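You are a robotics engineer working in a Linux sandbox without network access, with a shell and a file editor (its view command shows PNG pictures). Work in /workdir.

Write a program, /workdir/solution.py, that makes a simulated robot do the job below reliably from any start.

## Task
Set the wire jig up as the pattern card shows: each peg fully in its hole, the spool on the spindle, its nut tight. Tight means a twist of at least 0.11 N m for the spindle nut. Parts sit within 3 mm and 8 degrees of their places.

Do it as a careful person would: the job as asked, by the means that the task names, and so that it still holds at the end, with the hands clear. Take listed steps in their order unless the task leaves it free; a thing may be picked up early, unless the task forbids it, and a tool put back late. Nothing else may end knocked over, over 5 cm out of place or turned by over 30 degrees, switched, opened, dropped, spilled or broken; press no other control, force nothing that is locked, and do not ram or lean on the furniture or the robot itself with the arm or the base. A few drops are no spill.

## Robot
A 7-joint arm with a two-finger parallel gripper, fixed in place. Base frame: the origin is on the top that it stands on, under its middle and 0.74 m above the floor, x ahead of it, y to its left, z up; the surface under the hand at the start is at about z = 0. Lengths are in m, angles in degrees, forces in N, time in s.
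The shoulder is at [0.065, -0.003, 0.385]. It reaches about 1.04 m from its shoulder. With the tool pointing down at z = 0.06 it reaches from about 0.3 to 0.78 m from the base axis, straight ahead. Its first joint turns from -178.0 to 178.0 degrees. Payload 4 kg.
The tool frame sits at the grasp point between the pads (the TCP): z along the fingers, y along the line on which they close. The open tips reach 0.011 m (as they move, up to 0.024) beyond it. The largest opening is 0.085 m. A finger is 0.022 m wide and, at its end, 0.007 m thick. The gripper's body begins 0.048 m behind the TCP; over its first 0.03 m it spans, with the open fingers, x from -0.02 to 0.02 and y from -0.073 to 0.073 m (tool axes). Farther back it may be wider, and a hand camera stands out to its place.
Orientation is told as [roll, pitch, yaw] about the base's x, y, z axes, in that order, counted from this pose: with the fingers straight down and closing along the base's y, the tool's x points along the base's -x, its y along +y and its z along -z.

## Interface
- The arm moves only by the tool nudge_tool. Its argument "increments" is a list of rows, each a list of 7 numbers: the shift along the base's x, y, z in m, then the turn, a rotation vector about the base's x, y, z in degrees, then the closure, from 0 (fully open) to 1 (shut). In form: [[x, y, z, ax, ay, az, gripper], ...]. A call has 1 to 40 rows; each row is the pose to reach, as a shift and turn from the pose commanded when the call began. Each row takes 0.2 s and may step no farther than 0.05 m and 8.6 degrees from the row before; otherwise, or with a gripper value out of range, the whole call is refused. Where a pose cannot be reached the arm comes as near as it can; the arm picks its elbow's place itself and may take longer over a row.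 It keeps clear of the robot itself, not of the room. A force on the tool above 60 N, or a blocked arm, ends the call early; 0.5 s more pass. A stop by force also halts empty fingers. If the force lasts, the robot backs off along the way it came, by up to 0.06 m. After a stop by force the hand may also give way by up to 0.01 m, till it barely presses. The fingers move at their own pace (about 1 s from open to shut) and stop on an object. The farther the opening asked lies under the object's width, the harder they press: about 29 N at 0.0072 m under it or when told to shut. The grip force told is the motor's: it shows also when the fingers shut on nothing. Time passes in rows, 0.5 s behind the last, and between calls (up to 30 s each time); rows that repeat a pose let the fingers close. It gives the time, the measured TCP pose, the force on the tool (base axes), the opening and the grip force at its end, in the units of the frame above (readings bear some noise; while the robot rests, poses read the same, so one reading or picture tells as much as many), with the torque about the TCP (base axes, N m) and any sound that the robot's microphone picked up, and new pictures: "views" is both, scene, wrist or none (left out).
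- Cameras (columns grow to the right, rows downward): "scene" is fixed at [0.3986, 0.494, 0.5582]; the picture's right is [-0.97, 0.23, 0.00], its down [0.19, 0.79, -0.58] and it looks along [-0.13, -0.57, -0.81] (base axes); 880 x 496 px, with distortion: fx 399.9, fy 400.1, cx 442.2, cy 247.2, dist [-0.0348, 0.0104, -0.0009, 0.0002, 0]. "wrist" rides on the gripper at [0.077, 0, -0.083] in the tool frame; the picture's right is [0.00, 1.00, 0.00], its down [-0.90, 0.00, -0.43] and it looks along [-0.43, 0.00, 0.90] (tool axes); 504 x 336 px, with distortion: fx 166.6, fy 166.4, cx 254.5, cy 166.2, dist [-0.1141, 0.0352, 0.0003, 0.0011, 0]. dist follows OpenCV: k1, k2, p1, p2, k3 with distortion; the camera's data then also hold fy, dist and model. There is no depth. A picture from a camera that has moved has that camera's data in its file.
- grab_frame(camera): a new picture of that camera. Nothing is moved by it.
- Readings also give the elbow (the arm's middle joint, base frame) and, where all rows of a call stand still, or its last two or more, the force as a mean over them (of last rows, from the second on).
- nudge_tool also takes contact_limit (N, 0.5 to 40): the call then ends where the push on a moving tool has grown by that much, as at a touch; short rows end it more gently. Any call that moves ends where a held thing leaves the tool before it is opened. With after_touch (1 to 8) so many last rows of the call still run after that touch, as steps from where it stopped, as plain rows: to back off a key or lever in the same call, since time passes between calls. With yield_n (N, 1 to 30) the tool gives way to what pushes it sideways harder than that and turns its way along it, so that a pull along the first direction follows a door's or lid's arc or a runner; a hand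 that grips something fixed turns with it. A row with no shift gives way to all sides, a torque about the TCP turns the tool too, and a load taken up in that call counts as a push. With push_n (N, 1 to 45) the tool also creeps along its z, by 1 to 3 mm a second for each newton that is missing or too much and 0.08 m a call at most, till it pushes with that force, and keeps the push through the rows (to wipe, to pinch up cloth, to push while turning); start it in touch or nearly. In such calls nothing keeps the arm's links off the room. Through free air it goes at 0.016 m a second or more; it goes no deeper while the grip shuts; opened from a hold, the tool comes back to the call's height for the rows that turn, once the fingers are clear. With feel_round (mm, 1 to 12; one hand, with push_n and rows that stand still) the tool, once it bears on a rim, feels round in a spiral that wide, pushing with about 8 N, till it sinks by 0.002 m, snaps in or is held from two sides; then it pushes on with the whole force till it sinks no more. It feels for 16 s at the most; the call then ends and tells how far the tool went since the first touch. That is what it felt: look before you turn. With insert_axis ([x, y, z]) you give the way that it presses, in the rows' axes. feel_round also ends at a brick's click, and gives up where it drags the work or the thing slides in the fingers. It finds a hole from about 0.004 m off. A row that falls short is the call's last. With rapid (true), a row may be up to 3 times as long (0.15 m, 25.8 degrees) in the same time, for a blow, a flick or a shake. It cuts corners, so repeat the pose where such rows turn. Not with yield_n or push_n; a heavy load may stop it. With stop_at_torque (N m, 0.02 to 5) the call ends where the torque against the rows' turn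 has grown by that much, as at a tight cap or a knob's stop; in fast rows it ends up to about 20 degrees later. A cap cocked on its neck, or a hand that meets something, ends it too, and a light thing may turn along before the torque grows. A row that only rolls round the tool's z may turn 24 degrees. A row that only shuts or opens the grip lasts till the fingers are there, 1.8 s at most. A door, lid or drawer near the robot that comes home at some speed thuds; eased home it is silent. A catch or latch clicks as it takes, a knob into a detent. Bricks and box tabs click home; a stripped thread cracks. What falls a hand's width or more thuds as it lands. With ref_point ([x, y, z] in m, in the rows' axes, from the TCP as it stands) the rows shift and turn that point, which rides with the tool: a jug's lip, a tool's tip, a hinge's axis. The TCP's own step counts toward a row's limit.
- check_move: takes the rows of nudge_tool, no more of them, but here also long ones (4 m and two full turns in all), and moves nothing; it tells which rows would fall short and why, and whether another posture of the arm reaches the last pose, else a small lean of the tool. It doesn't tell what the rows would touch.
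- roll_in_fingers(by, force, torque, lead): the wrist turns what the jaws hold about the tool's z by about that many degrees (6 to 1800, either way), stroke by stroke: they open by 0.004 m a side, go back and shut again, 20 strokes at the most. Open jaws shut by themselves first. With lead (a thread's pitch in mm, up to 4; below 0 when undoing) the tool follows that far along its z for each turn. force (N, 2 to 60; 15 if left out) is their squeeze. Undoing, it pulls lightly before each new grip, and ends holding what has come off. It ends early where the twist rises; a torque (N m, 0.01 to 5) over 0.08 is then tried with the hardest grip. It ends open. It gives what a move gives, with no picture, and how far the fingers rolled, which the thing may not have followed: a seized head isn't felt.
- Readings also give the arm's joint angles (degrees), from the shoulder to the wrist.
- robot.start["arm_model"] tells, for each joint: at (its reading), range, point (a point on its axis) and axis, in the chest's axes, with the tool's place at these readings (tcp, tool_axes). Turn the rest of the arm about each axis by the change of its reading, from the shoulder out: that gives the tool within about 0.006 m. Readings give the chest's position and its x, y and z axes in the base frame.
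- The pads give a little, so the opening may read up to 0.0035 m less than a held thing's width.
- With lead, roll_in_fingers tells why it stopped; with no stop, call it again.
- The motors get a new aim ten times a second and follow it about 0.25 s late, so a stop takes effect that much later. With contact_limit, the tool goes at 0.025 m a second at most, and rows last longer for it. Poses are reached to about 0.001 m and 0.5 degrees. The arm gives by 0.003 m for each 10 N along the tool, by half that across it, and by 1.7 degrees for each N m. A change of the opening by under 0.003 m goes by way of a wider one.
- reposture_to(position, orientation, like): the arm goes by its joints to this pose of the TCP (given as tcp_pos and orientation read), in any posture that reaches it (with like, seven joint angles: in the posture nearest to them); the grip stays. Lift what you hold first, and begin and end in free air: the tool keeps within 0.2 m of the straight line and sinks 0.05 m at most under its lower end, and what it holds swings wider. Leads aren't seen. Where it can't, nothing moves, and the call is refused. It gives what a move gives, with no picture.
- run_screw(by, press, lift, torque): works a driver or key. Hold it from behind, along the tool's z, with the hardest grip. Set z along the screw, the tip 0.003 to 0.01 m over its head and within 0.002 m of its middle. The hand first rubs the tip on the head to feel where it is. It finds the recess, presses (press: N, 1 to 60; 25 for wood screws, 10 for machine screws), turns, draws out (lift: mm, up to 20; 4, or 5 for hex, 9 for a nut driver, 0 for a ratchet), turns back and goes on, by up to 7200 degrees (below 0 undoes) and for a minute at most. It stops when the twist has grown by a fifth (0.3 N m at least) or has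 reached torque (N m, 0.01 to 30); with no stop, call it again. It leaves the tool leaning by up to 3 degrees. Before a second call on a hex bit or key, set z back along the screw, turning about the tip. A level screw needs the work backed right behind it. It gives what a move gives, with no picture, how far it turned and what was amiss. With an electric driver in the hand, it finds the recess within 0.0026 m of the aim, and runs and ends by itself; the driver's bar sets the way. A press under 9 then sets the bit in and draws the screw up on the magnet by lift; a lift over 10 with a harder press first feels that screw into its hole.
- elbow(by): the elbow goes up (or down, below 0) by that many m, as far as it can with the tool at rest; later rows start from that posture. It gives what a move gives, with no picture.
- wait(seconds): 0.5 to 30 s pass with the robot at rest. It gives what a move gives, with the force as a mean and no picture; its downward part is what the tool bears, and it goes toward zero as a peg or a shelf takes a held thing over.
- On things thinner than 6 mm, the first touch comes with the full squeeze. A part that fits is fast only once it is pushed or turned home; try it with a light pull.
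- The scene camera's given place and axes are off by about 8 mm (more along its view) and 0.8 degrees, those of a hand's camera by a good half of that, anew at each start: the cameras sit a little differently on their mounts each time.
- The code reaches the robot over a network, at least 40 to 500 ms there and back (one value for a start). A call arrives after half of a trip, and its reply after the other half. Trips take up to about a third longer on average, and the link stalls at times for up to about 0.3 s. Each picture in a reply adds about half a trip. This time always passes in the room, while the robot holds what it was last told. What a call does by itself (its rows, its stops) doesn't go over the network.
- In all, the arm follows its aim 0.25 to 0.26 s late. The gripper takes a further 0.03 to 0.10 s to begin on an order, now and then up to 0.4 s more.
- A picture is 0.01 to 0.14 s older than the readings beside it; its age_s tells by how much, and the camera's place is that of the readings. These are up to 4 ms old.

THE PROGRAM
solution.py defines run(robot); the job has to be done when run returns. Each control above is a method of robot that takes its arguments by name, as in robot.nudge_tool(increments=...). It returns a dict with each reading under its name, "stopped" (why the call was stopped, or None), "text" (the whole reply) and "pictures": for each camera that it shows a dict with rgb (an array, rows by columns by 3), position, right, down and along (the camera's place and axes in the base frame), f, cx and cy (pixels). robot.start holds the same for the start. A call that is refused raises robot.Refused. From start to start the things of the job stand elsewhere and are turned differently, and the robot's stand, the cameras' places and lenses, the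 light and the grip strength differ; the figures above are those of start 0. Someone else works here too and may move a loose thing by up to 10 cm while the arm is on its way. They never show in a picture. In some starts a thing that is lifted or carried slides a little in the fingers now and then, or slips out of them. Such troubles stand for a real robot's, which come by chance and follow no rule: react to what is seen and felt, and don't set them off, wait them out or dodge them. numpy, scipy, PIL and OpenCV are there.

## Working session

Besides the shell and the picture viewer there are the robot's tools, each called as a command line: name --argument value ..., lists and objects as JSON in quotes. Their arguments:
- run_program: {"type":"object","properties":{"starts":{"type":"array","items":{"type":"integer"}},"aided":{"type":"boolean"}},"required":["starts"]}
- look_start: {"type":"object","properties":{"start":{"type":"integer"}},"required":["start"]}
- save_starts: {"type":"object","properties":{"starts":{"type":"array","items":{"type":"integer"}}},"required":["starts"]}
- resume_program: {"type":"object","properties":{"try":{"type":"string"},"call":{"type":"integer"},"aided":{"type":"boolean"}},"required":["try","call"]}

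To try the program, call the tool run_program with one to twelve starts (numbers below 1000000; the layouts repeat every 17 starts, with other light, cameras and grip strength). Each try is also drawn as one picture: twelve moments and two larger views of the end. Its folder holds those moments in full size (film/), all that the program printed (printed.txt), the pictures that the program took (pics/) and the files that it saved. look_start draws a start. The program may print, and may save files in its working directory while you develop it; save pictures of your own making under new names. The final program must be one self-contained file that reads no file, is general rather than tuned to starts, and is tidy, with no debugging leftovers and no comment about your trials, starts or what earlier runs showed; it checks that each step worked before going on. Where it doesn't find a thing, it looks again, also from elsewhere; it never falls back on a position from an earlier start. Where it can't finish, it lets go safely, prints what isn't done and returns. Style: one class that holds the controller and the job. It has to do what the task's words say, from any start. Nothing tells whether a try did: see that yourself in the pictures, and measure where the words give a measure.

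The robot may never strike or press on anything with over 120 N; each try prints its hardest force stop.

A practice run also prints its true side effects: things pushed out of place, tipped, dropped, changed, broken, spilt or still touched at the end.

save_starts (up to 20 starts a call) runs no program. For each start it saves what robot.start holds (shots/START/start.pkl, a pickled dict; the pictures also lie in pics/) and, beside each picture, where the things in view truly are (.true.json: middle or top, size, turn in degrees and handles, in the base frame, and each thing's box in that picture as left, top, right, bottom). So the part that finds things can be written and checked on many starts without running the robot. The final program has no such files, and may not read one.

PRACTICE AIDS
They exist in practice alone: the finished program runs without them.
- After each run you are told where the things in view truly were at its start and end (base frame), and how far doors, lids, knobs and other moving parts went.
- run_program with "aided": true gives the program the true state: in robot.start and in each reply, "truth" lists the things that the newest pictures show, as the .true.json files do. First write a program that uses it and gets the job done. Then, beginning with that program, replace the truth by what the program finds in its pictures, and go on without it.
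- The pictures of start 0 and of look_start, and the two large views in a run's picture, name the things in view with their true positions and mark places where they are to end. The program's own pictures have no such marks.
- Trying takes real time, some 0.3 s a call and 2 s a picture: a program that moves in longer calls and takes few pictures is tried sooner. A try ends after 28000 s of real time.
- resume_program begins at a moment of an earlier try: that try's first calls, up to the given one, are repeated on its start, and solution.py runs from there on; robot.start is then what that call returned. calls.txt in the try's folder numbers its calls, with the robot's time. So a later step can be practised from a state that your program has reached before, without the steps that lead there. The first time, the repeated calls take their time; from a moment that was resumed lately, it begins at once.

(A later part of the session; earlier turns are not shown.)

View /tmp/m.png

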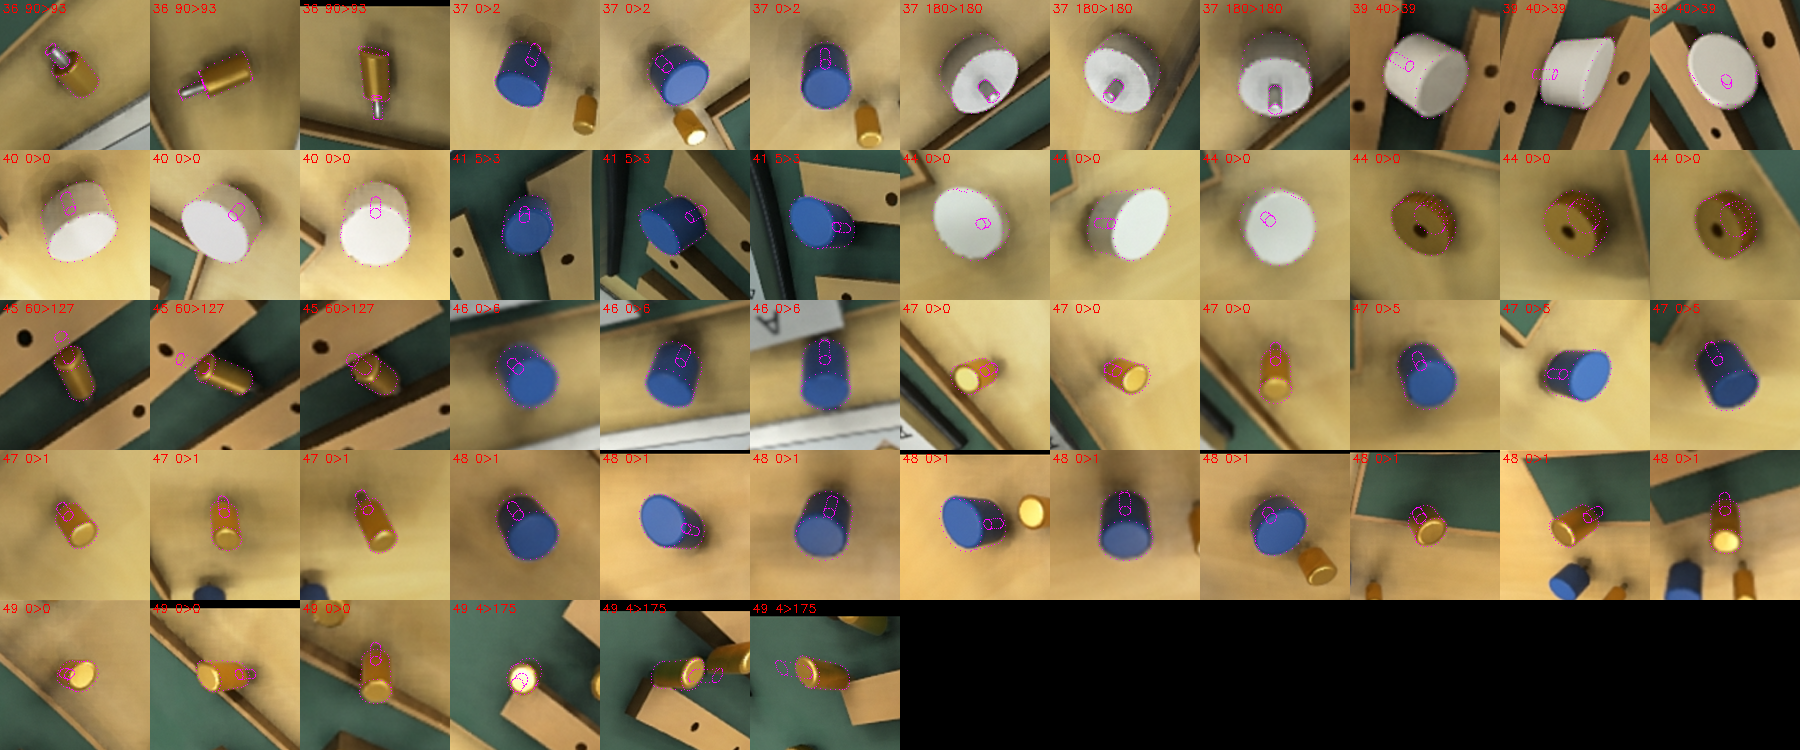

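```bash
cd /workdir && ls && cat mk.sh && wc -l src/* dev/*.py && cat src/p0_head.py src/p1_geometry.py
```

```text
__pycache__
dev
mk.sh
pics
runs
shots
solution.py
src
start0
#!/bin/bash
cd /workdir; cat src/p[0-9]*.py $@ > solution.py; python -m py_compile solution.py && wc -l solution.py
   54 src/p0_head.py
  230 src/p1_geometry.py
  215 src/p2_scene.py
  196 src/p3_parts.py
  262 src/p5_motion.py
   65 dev/base.py
   79 dev/collect1.py
   25 dev/e1.py
   29 dev/e2.py
   35 dev/e3.py
   44 dev/e4.py
   33 dev/geo.py
   54 dev/lib.py
   15 dev/mont.py
   11 dev/r_fit.py
   13 dev/t_fit.py
   25 dev/t_jig.py
   10 dev/t_spot.py
 1395 total
"""Sets the wire jig up as its pattern card shows: pegs, spool and thumb nut.

The hand camera is calibrated on the jig's holes. Each part is measured from several sides just
before it is picked, stood up in the hand if it lies or leans, and felt into its place.
Lengths are in m, angles in degrees, forces in N.
"""
from functools import lru_cache
from itertools import product
from types import SimpleNamespace as Record

import cv2
import numpy as np
from scipy import ndimage
from scipy.optimize import least_squares
from scipy.spatial.transform import Rotation

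UP = np.array([0.0, 0.0, 1.0])
TOOL_DOWN = np.diag([-1.0, 1.0, -1.0])
WIDE = 0.0853                                   # the fingers' full opening
PAD_HALF, PAD_LENGTH = 0.011, 0.0375
LINK_RADIUS = 0.075                             # of the upper arm and forearm, with a margin
HIGH = 0.38                                     # a height at which the hand clears everything
CAMERA = np.array([0.077, 0.0, -0.083])         # the hand camera in the tool frame

# A part is a stack of rods (radius, from, to) along its axis, which points down once it is fitted.
PIN = (0.0023, 0.010, 0.021)
SHAPES = {
    "large former": [(0.014, -0.010, 0.010), PIN],
    "medium former": [(0.010, -0.010, 0.010), PIN],
    "brass peg": [(0.006, -0.010, 0.010), PIN],
    "spool": [(0.027, -0.011, 0.011)],
    "nut": [(0.0125, -0.005, 0.005), (0.007, 0.005, 0.009)],
}
PAINT = {"large former": 0, "spool": 0, "medium former": 1, "brass peg": 2, "nut": 2}     # white, blue, brass
RIM = 12                                        # points compared along each edge of an outline
PEGS = ("large former", "medium former", "brass peg")

# The jig's frame: the middle hole on the plate's top, x from column A to G, y from row 7 to 1.
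CELLS = [(column, row) for column in range(7) for row in range(7)]
GRID = np.array([[column - 3, 3 - row, 0.0] for column, row in CELLS])
JIG_PITCH, PLATE_HALF, JIG_HEIGHT = 0.020, 0.080, 0.022
SPINDLE = np.array([0.115, 0.020, -0.012])      # its foot
SPINDLE_LENGTH = 0.036

# The parts board's frame: its middle on the table, with the rails towards -x.
BOARD_HALF, BOARD_TOP, RAIL_TOP = np.array([0.290, 0.095]), 0.012, 0.026
WALLS = (0.68, 0.44)                            # the room's corner, in which the bench stands
RAILS = [((-0.277, y - 0.0115), (-0.107, y + 0.0115)) for y in (-0.052, 0.0, 0.052)]

# The card's frame: the middle dot of its drawing, x to the right, y up its face.
CARD_PITCH, CARD_LEAN, CARD_MIDDLE = 0.0318, 30.0, 0.1185
CARD_LOW, CARD_HIGH = np.array([-0.144, -0.132]), np.array([0.276, 0.167])


# ---------------------------------------------------------------- geometry

def unit(v):
    return v / np.maximum(np.linalg.norm(v, axis=-1, keepdims=True), 1e-12)


def turn(vector):
    """The rotation matrix of a rotation vector."""
    return cv2.Rodrigues(np.radians(np.asarray(vector, float)))[0]


def turn_between(start, end):
    """The rotation vector that takes one orientation to another."""
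    return Rotation.from_matrix(end @ np.swapaxes(start, -1, -2)).as_rotvec(degrees=True)


def angle(a, b):
    return np.degrees(np.arccos(np.clip(np.sum(unit(a) * unit(b), axis=-1), -1, 1)))


def swing(a, b):
    """The shortest rotation that takes direction a to direction b."""
    return turn(unit(np.cross(a, b)) * angle(a, b))


def axes_along(z):
    """Some right-handed axes whose third one is z."""
    x = unit(np.cross(np.where(np.abs(z[..., 2:]) < 0.9, UP, [1.0, 0, 0]), z))
    return np.stack([x, np.cross(z, x), z], axis=-1)


def frame(p, R):
    return Record(p=np.array(p, float), R=np.array(R, float))


def to_world(pose, points):
    return np.asarray(points) @ pose.R.T + pose.p


def to_local(pose, points):
    return (np.asarray(points) - pose.p) @ pose.R


def mesh(*ranges):
    """All combinations of the given coordinates, one point a row."""
    return np.stack(np.meshgrid(*ranges, indexing="ij"), axis=-1).reshape(-1, len(ranges))


def box(pose, low, high, margin=0.0):
    low, high = np.array(low), np.array(high)
    return Record(p=to_world(pose, (low + high) / 2), R=pose.R, half=(high - low) / 2, round=False,
                  margin=margin)


def rod(origin, axis, radius, start, end, margin=0.0):
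    return Record(p=origin + axis * (start + end) / 2, R=axes_along(axis), round=True, margin=margin,
                  half=np.array([radius, radius, (end - start) / 2]))


def part_solids(part, margin=0.0):
    return [rod(part.p, part.axis, *piece, margin) for piece in SHAPES[part.kind]]


def gap_to(solid, points):
    """The signed distance of points from a box or rod."""
    local = to_local(solid, points)
    if solid.round:
        local = np.stack([np.hypot(local[..., 0], local[..., 1]), local[..., 2]], axis=-1)
    excess = np.abs(local) - solid.half[-local.shape[-1]:]
    return np.linalg.norm(np.maximum(excess, 0), axis=-1) + np.minimum(excess.max(axis=-1), 0)


def clearance(points, solids, far=0.03):
    """The least distance, up to `far`, of a set of points from the table and the solids' margins."""
    low, high = points.min(axis=0), points.max(axis=0)
    least = min(far, low[2])
    for solid in solids:
        extent = np.abs(solid.R) @ solid.half + max(least + solid.margin, 0)
        if np.all(solid.p + extent > low) and np.all(solid.p - extent < high):
            least = min(least, gap_to(solid, points).min() - solid.margin)
    return least


def hidden(eye, points, solids):
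    """Which points lie behind one of the boxes as seen from eye."""
    blocked = np.zeros(points.shape[:-1], bool)
    for solid in solids:
        start = to_local(solid, eye)
        step = to_local(solid, points) - start + 1e-12
        a, b = (-solid.half - start) / step, (solid.half - start) / step
        enter, leave = np.minimum(a, b).max(axis=-1), np.maximum(a, b).min(axis=-1)
        blocked |= (enter < leave) & (enter < 0.995) & (leave > 0)
    return blocked


def skin(low, high, spacing):
    """Points on the faces of an axis-parallel box."""
    points = mesh(*[np.linspace(a, b, int(np.ceil((b - a) / spacing)) + 1) for a, b in zip(low, high)])
    return points[np.any(np.isclose(points, low) | np.isclose(points, high), axis=1)]


def tube(radius, start, end, spacing):
    """Points on the side of a rod along z."""
    around = np.linspace(0, 2 * np.pi, max(8, int(2 * np.pi * radius / spacing)), endpoint=False)
    a, z = mesh(around, np.linspace(start, end, int((end - start) / spacing) + 2)).T
    return np.c_[radius * np.cos(a), radius * np.sin(a), z]


def part_points(part):
    points = np.vstack([tube(*piece, 0.004) for piece in SHAPES[part.kind]])
    return to_world(frame(part.p, axes_along(part.axis)), points)


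def fingertip(opening):
    """How far the tips reach beyond the TCP: the fingers swing on links."""
    return np.sqrt(0.057 ** 2 - (opening / 2 - 0.005) ** 2) - 0.0328


@lru_cache(maxsize=None)
def hand_pieces(opening):
    """Convex pieces of the fingers and of the rest of the hand, as points in the tool frame."""
    tip, y = fingertip(opening), opening / 2
    finger = [skin((-PAD_HALF, y, tip - PAD_LENGTH), (PAD_HALF, y + 0.007, tip), 0.0037),
              skin((-0.008, y + 0.007, tip - PAD_LENGTH), (0.008, y + 0.013, tip - 0.005), 0.006),
              skin((-0.015, y, tip - 0.056), (0.015, y + 0.028, tip - 0.038), 0.008),
              skin((-0.019, y / 2 + 0.003, tip - 0.078), (0.019, min(y + 0.044, 0.074), tip - 0.054), 0.01)]
    body = [skin((-0.020, -0.074, -0.100), (0.020, 0.074, -0.050), 0.012),
            skin((0.062, -0.016, -0.118), (0.095, 0.016, -0.082), 0.009),
            skin((-0.057, -0.016, -0.125), (-0.030, 0.016, -0.084), 0.009),
            skin((0.030, -0.048, -0.172), (0.082, 0.048, -0.136), 0.018),
            tube(0.039, -0.200, -0.100, 0.016), tube(0.052, -0.360, -0.215, 0.03)]
    return finger + [piece * [1, -1, 1] for piece in finger], body


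@lru_cache(maxsize=None)
def hand_points(opening):
    fingers, body = hand_pieces(opening)
    return np.vstack(fingers), np.vstack(body)


def jig_solids(jig):
    foot = to_world(jig, SPINDLE)
    return [box(jig, (-PLATE_HALF, -PLATE_HALF, -0.012), (PLATE_HALF, PLATE_HALF, 0)),
            box(jig, (-0.083, -0.083, -JIG_HEIGHT), (0.150, 0.083, -0.012)),
            rod(foot, jig.R[:, 2], 0.0045, 0, SPINDLE_LENGTH)]


def board_solids(board):
    return [box(board, (*-BOARD_HALF, 0), (*BOARD_HALF, BOARD_TOP))] + [
        box(board, (*low, BOARD_TOP), (*high, RAIL_TOP)) for low, high in RAILS]


def wall_solids(board):
    return [box(board, (WALLS[0], -2, -1), (2, 2, 2)), box(board, (-2, WALLS[1], -1), (2, 2, 2))]


def card_solid(card):
    return box(card, (*CARD_LOW, -0.2), (*CARD_HIGH, 0), margin=0.004)


def stand_solids():
    base = frame(np.zeros(3), np.eye(3))
    return [box(base, (-0.09, -0.145, 0), (0.13, 0.22, 0.105), margin=0.01),
            rod(np.array([0.06, 0, 0]), UP, 0.05, 0, 0.45, margin=0.02),
            rod(np.array([-0.055, 0.15, 0]), UP, 0.03, 0, 1.0, margin=0.02)]


# ---------------------------------------------------------------- cameras

def make_view(picture, mount=np.zeros(9), opening=None):
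    """A picture with its camera model. `mount` corrects the camera's place, turn and lens."""
    u, _, vt = np.linalg.svd(np.array([picture["right"], picture["down"], picture["along"]]).T)
    view = Record(rgb=np.asarray(picture["rgb"], np.float32), told=frame(picture["position"], u @ vt),
                  lens=np.array([picture["f"], picture.get("fy", picture["f"]), picture["cx"], picture["cy"]]),
                  dist=np.array(picture.get("dist", np.zeros(5)), float), opening=opening, maps={})
    remount(view, mount)
    view.free = np.ones(view.rgb.shape[:2], np.float32)
    if opening is not None:
        view.free -= hand_mask(view, round(opening, 3))
    return view


def remount(view, mount):
    view.p, view.R = to_world(view.told, mount[:3]), view.told.R @ turn(mount[3:6])
    view.focal, view.centre = view.lens[:2] * (1 + mount[6]), view.lens[2:] + mount[7:9]
    return view


def project(view, points):
    """The pixels at which points appear; those far out of sight land far outside the picture."""
    local = to_local(view, points)
    depth = np.maximum(local[..., 2], 1e-4)
    x, y = np.clip(local[..., 0] / depth, -5, 5), np.clip(local[..., 1] / depth, -5, 5)
    k1, k2, p1, p2, k3 = view.dist
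    r2 = x * x + y * y
    k = 1 + r2 * (k1 + r2 * (k2 + r2 * k3))
    bent = np.stack([x * k + 2 * p1 * x * y + p2 * (r2 + 2 * x * x),
                     y * k + 2 * p2 * x * y + p1 * (r2 + 2 * y * y)], axis=-1)
    return bent * view.focal + view.centre


def hand_mask(view, opening):
    """Where the hand covers its own camera's picture, with a margin."""
    tilt = np.radians(25.5)
    mounted = np.array([[0, -np.cos(tilt), -np.sin(tilt)], [1, 0, 0], [0, -np.sin(tilt), np.cos(tilt)]])
    camera = Record(p=CAMERA, R=mounted, dist=view.dist, focal=view.lens[:2], centre=view.lens[2:])
    shift = to_local(view.told, view.p)
    camera.p, camera.R = CAMERA + mounted @ shift, mounted @ view.told.R.T @ view.R
    fingers, body = hand_pieces(opening)
    mask = np.zeros(view.rgb.shape[:2], np.uint8)
    for piece in fingers + body[:1]:
        pixels = np.clip(project(camera, piece), -2000, 2000).astype(np.int32)
        cv2.fillConvexPoly(mask, cv2.convexHull(pixels), 1)
    return cv2.dilate(mask, np.ones((7, 7), np.uint8))


def sample(image, pixels):
    """An image's values at any array of pixel positions; zero outside of it."""
    flat = pixels.reshape(-1, 2).astype(np.float32)
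    padded = np.vstack([flat, np.zeros((-len(flat) % 512, 2), np.float32)]).reshape(-1, 512, 2)
    values = cv2.remap(image, padded, None, cv2.INTER_LINEAR, borderMode=cv2.BORDER_CONSTANT)
    return values.reshape(-1, *image.shape[2:])[:len(flat)].reshape(*pixels.shape[:-1], *image.shape[2:])


def sheet(pose, low, high, step):
    """A grid of points in a frame's x-y plane, indexed [x, y]."""
    x, y = (np.arange(a, b + step / 2, step) for a, b in zip(low, high))
    return to_world(pose, mesh(x, y, [0.0])).reshape(len(x), len(y), 3)
```

```bash
cd /workdir && cat src/p2_scene.py
```

```text
# ---------------------------------------------------------------- finding the fixed things

def ramp(values, low, high):
    return np.clip((values - low) / (high - low), 0, 1).astype(np.float32)


def tones(view):
    """Each pixel's log brightness, its green against red, and its green against blue."""
    if "tones" not in view.maps:
        red, green, blue = np.moveaxis(np.log(cv2.GaussianBlur(view.rgb, (0, 0), 0.6) + 4), 2, 0)
        view.maps["tones"] = np.dstack([green, green - red, green - blue])
    return view.maps["tones"]


def overlay(views, points, measure, solids=()):
    """The mean of a measure of the pictures at points in space, and how many pictures show each."""
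    total, count = 0.0, 0.0
    for view in views:
        pixels = project(view, points)
        seen = sample(view.free, pixels) * ~hidden(view.p, points, solids)
        total, count = total + seen * sample(measure(view), pixels), count + seen
    return (total / np.maximum(count, 0.5)).astype(np.float32), count


def best_placing(layers, pose, points, size, turns):
    """Slides and turns stencils over maps of a frame's sheet; gives the best score and its frame."""
    step = np.linalg.norm(points[1, 0] - points[0, 0])
    span = np.arange(-int(size / step), int(size / step) + 1, dtype=np.float32) * step
    offsets = mesh(span, span).reshape(len(span), len(span), 2)
    best = -np.inf, None
    for spin in (turn(degrees * UP) for degrees in turns):
        local = offsets @ spin[:2, :2].astype(np.float32)
        score = sum(cv2.filter2D(values, -1, stencil(local).astype(np.float32), borderType=cv2.BORDER_CONSTANT)
                    for values, stencil in layers) * step ** 2
        if score.max() > best[0]:
            best = score.max(), frame(points[np.unravel_index(score.argmax(), score.shape)], pose.R @ spin)
    return best


def inside(points, low, high, blur=0.003):
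    """One within a rectangle and zero outside of it, with a soft edge."""
    (left, front), (right, back), x, y = low, high, points[..., 0], points[..., 1]
    depth = np.minimum(np.minimum(x - left, right - x), np.minimum(y - front, back - y))
    return ramp(depth, -blur / 2, blur / 2)


def felt(view):
    """One on the board's green felt, a little below zero on wood."""
    _, against_red, against_blue = np.moveaxis(tones(view), 2, 0)
    return (ramp(against_red, 0.08, 0.2) * ramp(against_blue, -0.05, 0.05)
            - 0.3 * ramp(-against_red, -0.03, 0.05) * ramp(against_blue, 0.2, 0.3))


def find_board(views, near=None):
    """The parts board's frame, from anywhere on the bench or close to an earlier guess; or None."""
    def stencil(points):
        rails = sum(inside(points, low, high) for low, high in RAILS)
        return 2 * (inside(points, 0.003 - BOARD_HALF, BOARD_HALF - 0.003) - rails) - inside(
            points, -0.03 - BOARD_HALF, BOARD_HALF + 0.03)

    searches = [(0.002, 0.35, np.arange(-3, 3.1, 0.3))]
    if near is None:
        near, searches = frame([0.45, 0, 0], np.eye(3)), [(0.008, 0.8, range(0, 360, 3))] + searches
    near = frame(near.p + UP * BOARD_TOP, near.R)
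    for step, size, turns in searches:
        points = sheet(near, (-size, -size), (size, size), step)
        score, near = best_placing([(overlay(views, points, felt)[0], stencil)], near, points, 0.345, turns)
    return frame(near.p * [1, 1, 0], near.R) if score > 0.025 else None


def neutral(view):
    """One on white, grey and black; zero on wood, felt, brass and blue."""
    _, against_red, against_blue = np.moveaxis(tones(view), 2, 0)
    return ramp(-np.abs(against_red + 0.02), -0.2, -0.12) * ramp(-np.abs(against_blue - 0.05), -0.25, -0.17)


def dots(brightness, step, size):
    """How much darker than all around them the spots of up to the given size are, in a rectified map."""
    width = int(size / step) | 1
    closed = cv2.morphologyEx(brightness, cv2.MORPH_CLOSE, cv2.getStructuringElement(cv2.MORPH_ELLIPSE, (width, width)))
    return closed - brightness


def lattice(points, pitch, blur):
    """A stencil of seven by seven dots, with a ring around each that cancels it."""
    nearest = np.clip(np.round(points[..., :2] / pitch), -3, 3) * pitch
    spread = np.sum((points[..., :2] - nearest) ** 2, axis=-1) / (2 * blur ** 2)
    return np.exp(-spread) - 0.25 * np.exp(-spread / 4)


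def measure_dots(view, pose, pitch, size, solids=()):
    """The lattice places (in the pose's frame) whose dots show plainly, and the pixels of their middles."""
    step = pitch / 40
    around = sheet(frame(np.zeros(3), np.eye(3)), (-14 * step,) * 2, (14 * step,) * 2, step)
    radius = np.linalg.norm(around, axis=-1)
    places, pixels = [], []
    for place in GRID * pitch:
        middle = place
        for _ in range(3):
            patch = project(view, to_world(pose, middle + around))
            level = sample(tones(view)[..., 0], patch)
            rim = (radius > 1.15 * size) & (radius < 1.45 * size)
            slope = np.linalg.lstsq(np.c_[around[rim][:, :2], np.ones(rim.sum())], level[rim], rcond=None)[0]
            dark = around[..., :2] @ slope[:2] + slope[2] - level
            depth = dark[radius < size].max()
            weight = np.maximum(dark - 0.3 * depth, 0) * (radius < 1.15 * size) + 1e-9
            middle = middle + np.tensordot(weight, around, 2) / weight.sum()
        if (depth > 0.12 and dark[rim].std() < 0.2 * depth and sample(view.free, patch).min() > 0.99
                and np.linalg.norm(middle - place) < 0.3 * pitch and not hidden(view.p, to_world(pose, middle), solids)):
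            places.append(place)
            pixels.append(project(view, to_world(pose, middle)))
    return np.array(places).reshape(-1, 3), np.array(pixels).reshape(-1, 2)


def nudged(pose, change):
    return frame(to_world(pose, change[:3]), pose.R @ turn(change[3:6]))


def fit_dots(sightings, pose, mount=None):
    """Fits a frame, and the camera's mount if one is given, to (view, places, pixels) sightings.

    Returns the frame, the mount and each sighting's median miss in pixels.
    """
    scale = np.array([1e-3] * 3 + [0.3] * 3 + [1e-3] * 3 + [0.3] * 3 + [0.003, 0.5, 0.5])

    def misses(x):
        x = x * scale[:len(x)]
        return [project(view if mount is None else remount(view, x[6:]), to_world(nudged(pose, x), places)) - pixels
                for view, places, pixels in sightings]

    start = np.zeros(6) if mount is None else np.r_[np.zeros(6), mount] / scale
    x = least_squares(lambda x: np.r_[np.vstack(misses(x)).ravel(), 0.03 * x[6:], 0.01 * x[:6]], start,
                      loss="soft_l1", f_scale=0.3).x
    errors = [np.median(np.linalg.norm(miss, axis=1)) for miss in misses(x)]
    x *= scale[:len(x)]
    return nudged(pose, x), x[6:], errors


def find_jig(view, near, reach, turns, solids=()):
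    """The jig's frame and the sighting of its holes in one picture, searching round a guess; or None."""
    def plate(points):
        return 2 * inside(points, -half, half) - inside(points, -half - 0.015, half + 0.015)

    def tab(points):
        return inside(points, (0.085, -0.07), (0.14, 0.07))

    pose, half = near, np.full(2, PLATE_HALF)
    for step, span, spins in ((0.004, reach, turns), (0.0015, 0.025, np.arange(-5, 5.1, 1))):
        points = sheet(pose, (-0.16 - span,) * 2, (0.16 + span,) * 2, step)
        grey, seen = overlay([view], points, neutral, solids)
        level = sample(tones(view)[..., 0], project(view, points))
        light = ramp(level - np.median(tones(view)[..., 0][view.free > 0]), -0.75, -0.55)
        layers = [(grey * light - 0.5 * (1 - grey * light) * seen.astype(np.float32), plate), (grey * (1 - light), tab)]
        if step < 0.002:
            holes = np.minimum(dots(level, step, 0.011), 0.4) * cv2.erode(seen.astype(np.float32), np.ones((7, 7)))
            layers.append((150 * holes, lambda local: lattice(local, JIG_PITCH, 0.0022)))
        pose = best_placing(layers, pose, points, 0.175, spins)[1]
    for _ in range(2):
        sighting = (view, *measure_dots(view, pose, JIG_PITCH, 0.0045, solids))
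        if len(sighting[1]) < 14:
            return None
        pose, _, errors = fit_dots([sighting], pose)
    return (pose, sighting) if errors[0] < 0.5 and angle(pose.R[:, 2], UP) < 20 else None


def card_frame(board, x, y, yaw):
    return frame(to_world(board, [x, y, CARD_MIDDLE]), board.R @ turn(yaw * UP) @ turn([90 - CARD_LEAN, 0, 0]))


def find_card(view, board):
    """The frame of the card, which leans behind the board, from the dots of its drawing; or None."""
    level = tones(view)[..., 0]
    ring = [np.roll(level, (round(4 * np.sin(a)), round(4 * np.cos(a))), (0, 1)) for a in np.arange(12) * np.pi / 6]
    spots = cv2.GaussianBlur(np.clip(np.min(ring, axis=0) - level, 0, 0.3) * view.free, (0, 0), 1.2)
    shifts, best = np.arange(-0.22, 0.12, 0.003), (-1, None)
    for y, yaw in product(np.arange(0.14, 0.33, 0.003), np.arange(-24, 25, 1.5)):
        poses = card_frame(board, 0, y, yaw)
        points = to_world(poses, GRID * CARD_PITCH) + shifts[:, None, None] * board.R[:, 0]
        score = np.sqrt(sample(spots, project(view, points))).sum(axis=1)
        best = max(best, (score.max(), (shifts[score.argmax()], y, yaw)))
    pose = card_frame(board, *best[1])
    for _ in range(2):
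        sighting = (view, *measure_dots(view, pose, CARD_PITCH, 0.0065))
        if len(sighting[1]) < 18:
            return None
        pose, _, errors = fit_dots([sighting], pose)
    return pose if errors[0] < 0.5 and abs(angle(pose.R[:, 1], UP) - CARD_LEAN) < 6 else None


def read_card(views, card):
    """The kind of peg that the drawing's discs ask for in each cell, or None if it isn't all legible."""
    middle = tube(0.001, 0, 0, 0.001)
    ring = tube(0.009, 0, 0, 0.003)
    between = np.array([[x, y, 0] for x, y in product((-0.5, 0.5), repeat=2)]) * CARD_PITCH
    panel = to_world(card, (GRID[:, None] * CARD_PITCH + between).reshape(-1, 3))
    pattern = {}
    for cell, place in zip(CELLS, GRID * CARD_PITCH):
        showing = [view for view in views if sample(view.free, project(view, to_world(card, place + ring))).min() > 0.99]
        if not showing:
            return None
        view = showing[-1]
        paper = np.median(sample(tones(view), project(view, panel))[sample(view.free, project(view, panel)) > 0.99], axis=0)
        inner, outer = (np.median(sample(tones(view), project(view, to_world(card, place + points))), axis=0) - paper
                        for points in (middle, ring))
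        if inner[2] < -0.3:
            pattern[cell] = "medium former"
        elif inner[2] > 0.3 and outer[2] > 0.12:
            pattern[cell] = "brass peg"
        elif inner[0] > outer[0] - 0.07:
            pattern[cell] = "large former"
    large = np.array([cell for cell, kind in pattern.items() if kind == "large former"]).reshape(-1, 2)
    crowded = any(np.abs(large - cell).sum(axis=1).tolist().count(1) for cell in pattern)
    return pattern if pattern and not crowded else None
```

```bash
cd /workdir && cat src/p3_parts.py
```

```text
# ---------------------------------------------------------------- finding the loose parts

def paints(view):
    """How white, how blue and how brassy each pixel is, judged against the bench's wood."""
    if "paints" not in view.maps:
        tone = tones(view)
        woody = (np.abs(tone[..., 2] - 0.43) < 0.17) & (np.abs(tone[..., 1] + 0.12) < 0.14) & (view.free > 0)
        wood = np.median(tone[woody], axis=0) if woody.sum() > 500 else np.array([5.1, -0.12, 0.43])
        light, against_red, against_blue = np.moveaxis(tone - wood, 2, 0)
        blue = ramp(-against_blue, 0.55, 0.8)
        white = (ramp(-against_blue, 0.08, 0.22) * ramp(against_blue, -0.65, -0.5)
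                 * ramp(-against_red, -0.36, -0.26) * ramp(light, -1.2, -0.8) * (1 - cv2.dilate(blue, np.ones((5, 5)))))
        view.maps["paints"] = np.dstack([white, blue, ramp(against_blue, 0.08, 0.3) * ramp(light, -2.0, -1.0)])
    return view.maps["paints"]


def sight_lines(view, every):
    """The direction in which every so manieth pixel looks."""
    height, width = view.free.shape
    pixels = mesh(np.arange(0.0, height, every), np.arange(0.0, width, every))[:, ::-1] + (every - 1) / 2
    flat = cv2.undistortPoints(((pixels - view.centre) / view.focal)[:, None], np.eye(3), view.dist)[:, 0]
    return unit(np.c_[flat, np.ones(len(flat))] @ view.R.T).reshape(-(-height // every), -1, 3)


def backdrop_free(view, solids):
    """One where the picture shows neither the hand nor one of the solids."""
    rays = sight_lines(view, 2)
    covered = hidden(view.p, view.p + rays * view.p[2] / np.maximum(-rays[..., 2:], 0.1), solids).astype(np.uint8)
    covered = cv2.dilate(covered, np.ones((3, 3), np.uint8))
    return view.free * (1 - cv2.resize(covered, view.free.shape[::-1], interpolation=cv2.INTER_NEAREST))


def disc_mean(values, radius):
    span = np.arange(-int(radius) - 1, int(radius) + 2)
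    disc = ramp(radius - np.hypot(*np.meshgrid(span, span)), -0.5, 0.5)
    return cv2.filter2D(values, -1, disc / disc.sum())


def spot_parts(views, pose, low, high, backdrops, blockers):
    """Rough sightings of parts over a patch of the bench, by the colours on which the pictures agree."""
    step, heights = 0.002, np.arange(0.006, 0.042, 0.004)
    ground = sheet(pose, low, high, step)
    images = [np.dstack([paints(view), np.ones_like(view.free)]) * backdrop_free(view, backdrops)[..., None]
              for view in views]
    scores = {kind: [] for kind in SHAPES}
    for height in heights:
        points = ground + UP * height
        total = sum(sample(image, project(view, points))
                    * np.minimum((0.3 / np.linalg.norm(points - view.p, axis=-1, keepdims=True)) ** 2, 2).astype(np.float32)
                    for view, image in zip(views, images))
        colours = total[..., :3] / (total[..., 3:] + 0.3)
        vacant = np.all([gap_to(solid, points) > 0.002 for solid in blockers], axis=0)
        for kind, layers in scores.items():
            radius, paint = SHAPES[kind][0][0] / step, np.ascontiguousarray(colours[..., PAINT[kind]])
            near, far = radius + 1.5, radius + 4.5
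            around = (disc_mean(paint, far) * far ** 2 - disc_mean(paint, near) * near ** 2) / (far ** 2 - near ** 2)
            layers.append((disc_mean(paint, radius * 0.95) - around) * vacant)
    sightings, found = [], []
    for kind, score in scores.items():
        best, level = np.max(score, axis=0), np.argmax(score, axis=0)
        peaks = np.argwhere((best == ndimage.maximum_filter(best, 5)) & (best > 0.22))
        sightings += [Record(kind=kind, p=ground[x, y] + UP * heights[level[x, y]], axis=-UP, margin=0.008,
                             score=best[x, y]) for x, y in peaks]
    for part in sorted(sightings, key=lambda part: -part.score):
        radius = SHAPES[part.kind][0][0]
        discs = [project(view, to_world(frame(part.p, axes_along(unit(part.p - view.p))), tube(radius, 0, 0, 0.002)))
                 for view in views]
        left = sum(sample(image, 0.6 * disc + 0.4 * disc.mean(axis=0)).mean(axis=0) for image, disc in zip(images, discs))
        if left[PAINT[part.kind]] > 0.2 * (left[3] + 0.3) and not any(overlap(part, other) for other in found):
            found.append(part)
            for image, disc in zip(images, discs):
                grown = disc + (disc - disc.mean(axis=0)) * 0.006 / radius
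                claimed = cv2.fillConvexPoly(np.zeros(image.shape[:2], np.uint8), grown.clip(-999, 1999).astype(np.int32), 1)
                image[claimed > 0, :3] = 0
    return found


def overlap(part, other):
    return np.linalg.norm((part.p - other.p)[:2]) < 0.8 * (SHAPES[part.kind][0][0] + SHAPES[other.kind][0][0]) + 0.002


def dot(a, b):
    return np.sum(a * b, axis=-1, keepdims=True)


def outline(piece, eye, middles, axes):
    """A rod's edges as seen from eye, for many poses: points, outward normals and lengths.

    They come as the near face's far rim, its near rim, the far face's near rim, and the two sides.
    """
    radius, start, end = piece
    middles, half = (middles + axes * (start + end) / 2)[:, None], (end - start) / 2
    ray = unit(middles - eye)
    away = axes[:, None] * np.where(dot(ray, axes[:, None]) < 0, -1, 1)
    side = unit(np.cross(away, ray + 1e-9))
    back, arc = np.cross(side, away), ((np.arange(RIM) + 0.5) * np.pi / RIM)[:, None]
    rim = np.cos(arc) * side + np.sin(arc) * back
    normal = np.cross(np.cos(arc) * back - np.sin(arc) * side, ray)
    length = np.linalg.norm(normal, axis=-1) * radius * np.pi / RIM
    normal = unit(normal) * np.sign(dot(normal, rim))
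    flank = np.resize([1.0, -1.0], (RIM, 1)) * side
    height = (np.arange(RIM) + 0.5)[:, None] * 2 / RIM - 1
    points = [radius * rim - half * away, -radius * rim - half * away, half * away - radius * rim,
              radius * flank + half * height * away]
    lengths = [length] * 3 + [np.broadcast_to(dot(ray, back)[..., 0] * 4 * half / RIM, length.shape)]
    return (middles[:, None] + np.stack(points, axis=1), np.stack([normal, -normal, -normal, flank], axis=1),
            np.stack(lengths, axis=1))


def likeness(kind, views, middles, axes):
    """How well each of many poses of a part explains the edges and colours in the pictures."""
    head, total = SHAPES[kind][0], 0.0
    framed = np.array([1, 1, 1, 0] if kind == "spool" else [1, 0, 1, 1])[:, None]
    sharp = np.array([1, 1, 1, 0] if kind == "spool" else [1, 0.6, 1, 1])[:, None]
    for view in views:
        def across(points, normals, depth):
            inner, outer = (sample(view.cues, project(view, points + sign * depth * normals)) for sign in (-1, 1))
            change = np.linalg.norm(inner[..., :3] - outer[..., :3], axis=-1)
            return change / (change + 0.25), inner[..., 3] - outer[..., 3]

        points, normals, lengths = outline(head, view.p, middles, axes)
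        lengths = lengths * sample(view.free, project(view, points))
        edge, colour = across(points, normals, 0.0008)
        colour = (colour + across(points, normals, 0.0025)[1]) * sample(view.plain, project(view, points))
        score = np.sum(lengths * (sharp * (edge - 0.15) + 0.4 * framed * colour), axis=(1, 2))
        for piece in SHAPES[kind][1:]:
            points, normals, lengths = outline(piece, view.p, middles, axes)
            ray = unit(points - view.p)
            beyond, slope = dot(points - middles[:, None, None], axes[:, None, None]), dot(ray, axes[:, None, None])
            crossing = points - ray * (beyond - head[2]) / np.maximum(slope, 1e-3)
            off_axis = np.linalg.norm(crossing - (middles + axes * head[2])[:, None, None], axis=-1)
            shown = np.where(slope[..., 0] > 0, ramp(off_axis - head[0], 0, 0.001), 1)
            shown = shown * sample(view.free, project(view, points)) * ~hidden(view.p, points, view.screens)
            score += np.sum((lengths * shown * (across(points, normals, 0.0008)[0] - 0.25))[:, [0, 2, 3]], axis=(1, 2))
        total = total + score
    return total / (len(views) * (2 * np.pi * head[0] + 2 * (head[2] - head[1])))


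def resting_gap(kind, middles, axes, supports):
    """How far each of many poses of a part hovers over (or, below zero, sinks into) what could bear it."""
    rims = np.vstack([tube(radius, start, end, max(radius / 2, 0.005)) for radius, start, end in SHAPES[kind]])
    points = middles[:, None] + rims @ np.swapaxes(axes_along(axes), 1, 2)
    return np.min([points[..., 2]] + [gap_to(solid, points) for solid in supports], axis=(0, 2))


def climb(score, middles, axes, shifts, tilts, rounds, keep, random):
    """Improves many poses by shrinking random steps, dropping the worse ones as it goes."""
    values = score(middles, axes)
    for k in range(rounds):
        order = np.argsort(-values)[:max(keep, int(len(values) * 0.8))]
        middles, axes, values = middles[order], axes[order], values[order]
        tries, shrink = max(2, 160 // len(values)), 0.07 ** (k / rounds)
        noise = random.normal(size=(2, tries, len(values), 3)) * random.uniform(0, 1.5, (2, tries, len(values), 1)) * shrink
        moved, turned = middles + noise[0] * shifts, unit(axes + noise[1] * tilts)
        trial = score(moved.reshape(-1, 3), turned.reshape(-1, 3)).reshape(tries, -1)
        pick = trial.argmax(axis=0), np.arange(len(values))
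        better = (trial[pick] > values)[:, None]
        middles, axes = np.where(better, moved[pick], middles), np.where(better, turned[pick], axes)
        values = np.maximum(values, trial[pick])
    return values.max(), middles[values.argmax()], axes[values.argmax()]


def prepare(views, kind, backdrops, screens):
    for view in views:
        view.cues = np.dstack([tones(view) * np.float32([0.6, 1.2, 1.0]), paints(view)[..., PAINT[kind]]])
        view.plain, view.screens = backdrop_free(view, backdrops), screens


def fit_part(guess, views, supports, backdrops):
    """A part's pose from close pictures. It is taken to stand or lie flat where that fits as well."""
    kind, random = guess.kind, np.random.default_rng(0)
    supports = [solid for solid in supports if gap_to(solid, guess.p) < 0.045]
    prepare(views, kind, backdrops, [solid for solid in supports if not solid.round])

    def score(middles, axes):
        gap = resting_gap(kind, middles, axes, supports)
        return likeness(kind, views, middles, axes) - 40 * np.maximum(np.abs(gap) - 0.0015, 0)

    axes = unit(random.normal(size=(400, 3)))
    best = climb(score, guess.p + random.normal(size=axes.shape) * 0.003, axes, 0.003, 0.3, 24, 6, random)
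    radius, top, bottom = SHAPES[kind][0][0], -SHAPES[kind][0][1], SHAPES[kind][-1][2]
    floors = {0.0} | {round(solid.p[2] + solid.half[2], 4) for solid in supports if not solid.round and solid.R[2, 2] > 0.9999}
    level = np.array([1.0, 1.0, 0.0])
    options = [best]
    for floor, (height, axis) in product(floors, ((bottom, -UP), (top, UP), (radius, None))):
        if abs(floor + height - best[1][2]) < 0.008:
            middles = best[1] * level + UP * (floor + height) + random.normal(size=(24, 3)) * level * 0.002
            axes = unit(random.normal(size=(24, 3)) * level) if axis is None else np.tile(axis, (24, 1))
            value, *pose = climb(score, middles, axes, 0.002 * level, 0.3 * level * (axis is None), 12, 3, random)
            options.append((value * 1.04, *pose))
    value, middle, axis = max(options, key=lambda option: option[0])
    if kind == "spool":
        axis = axis * -np.sign(axis[2] + 1e-9)
    return Record(kind=kind, p=middle, axis=axis, margin=0.0015, score=value)
```

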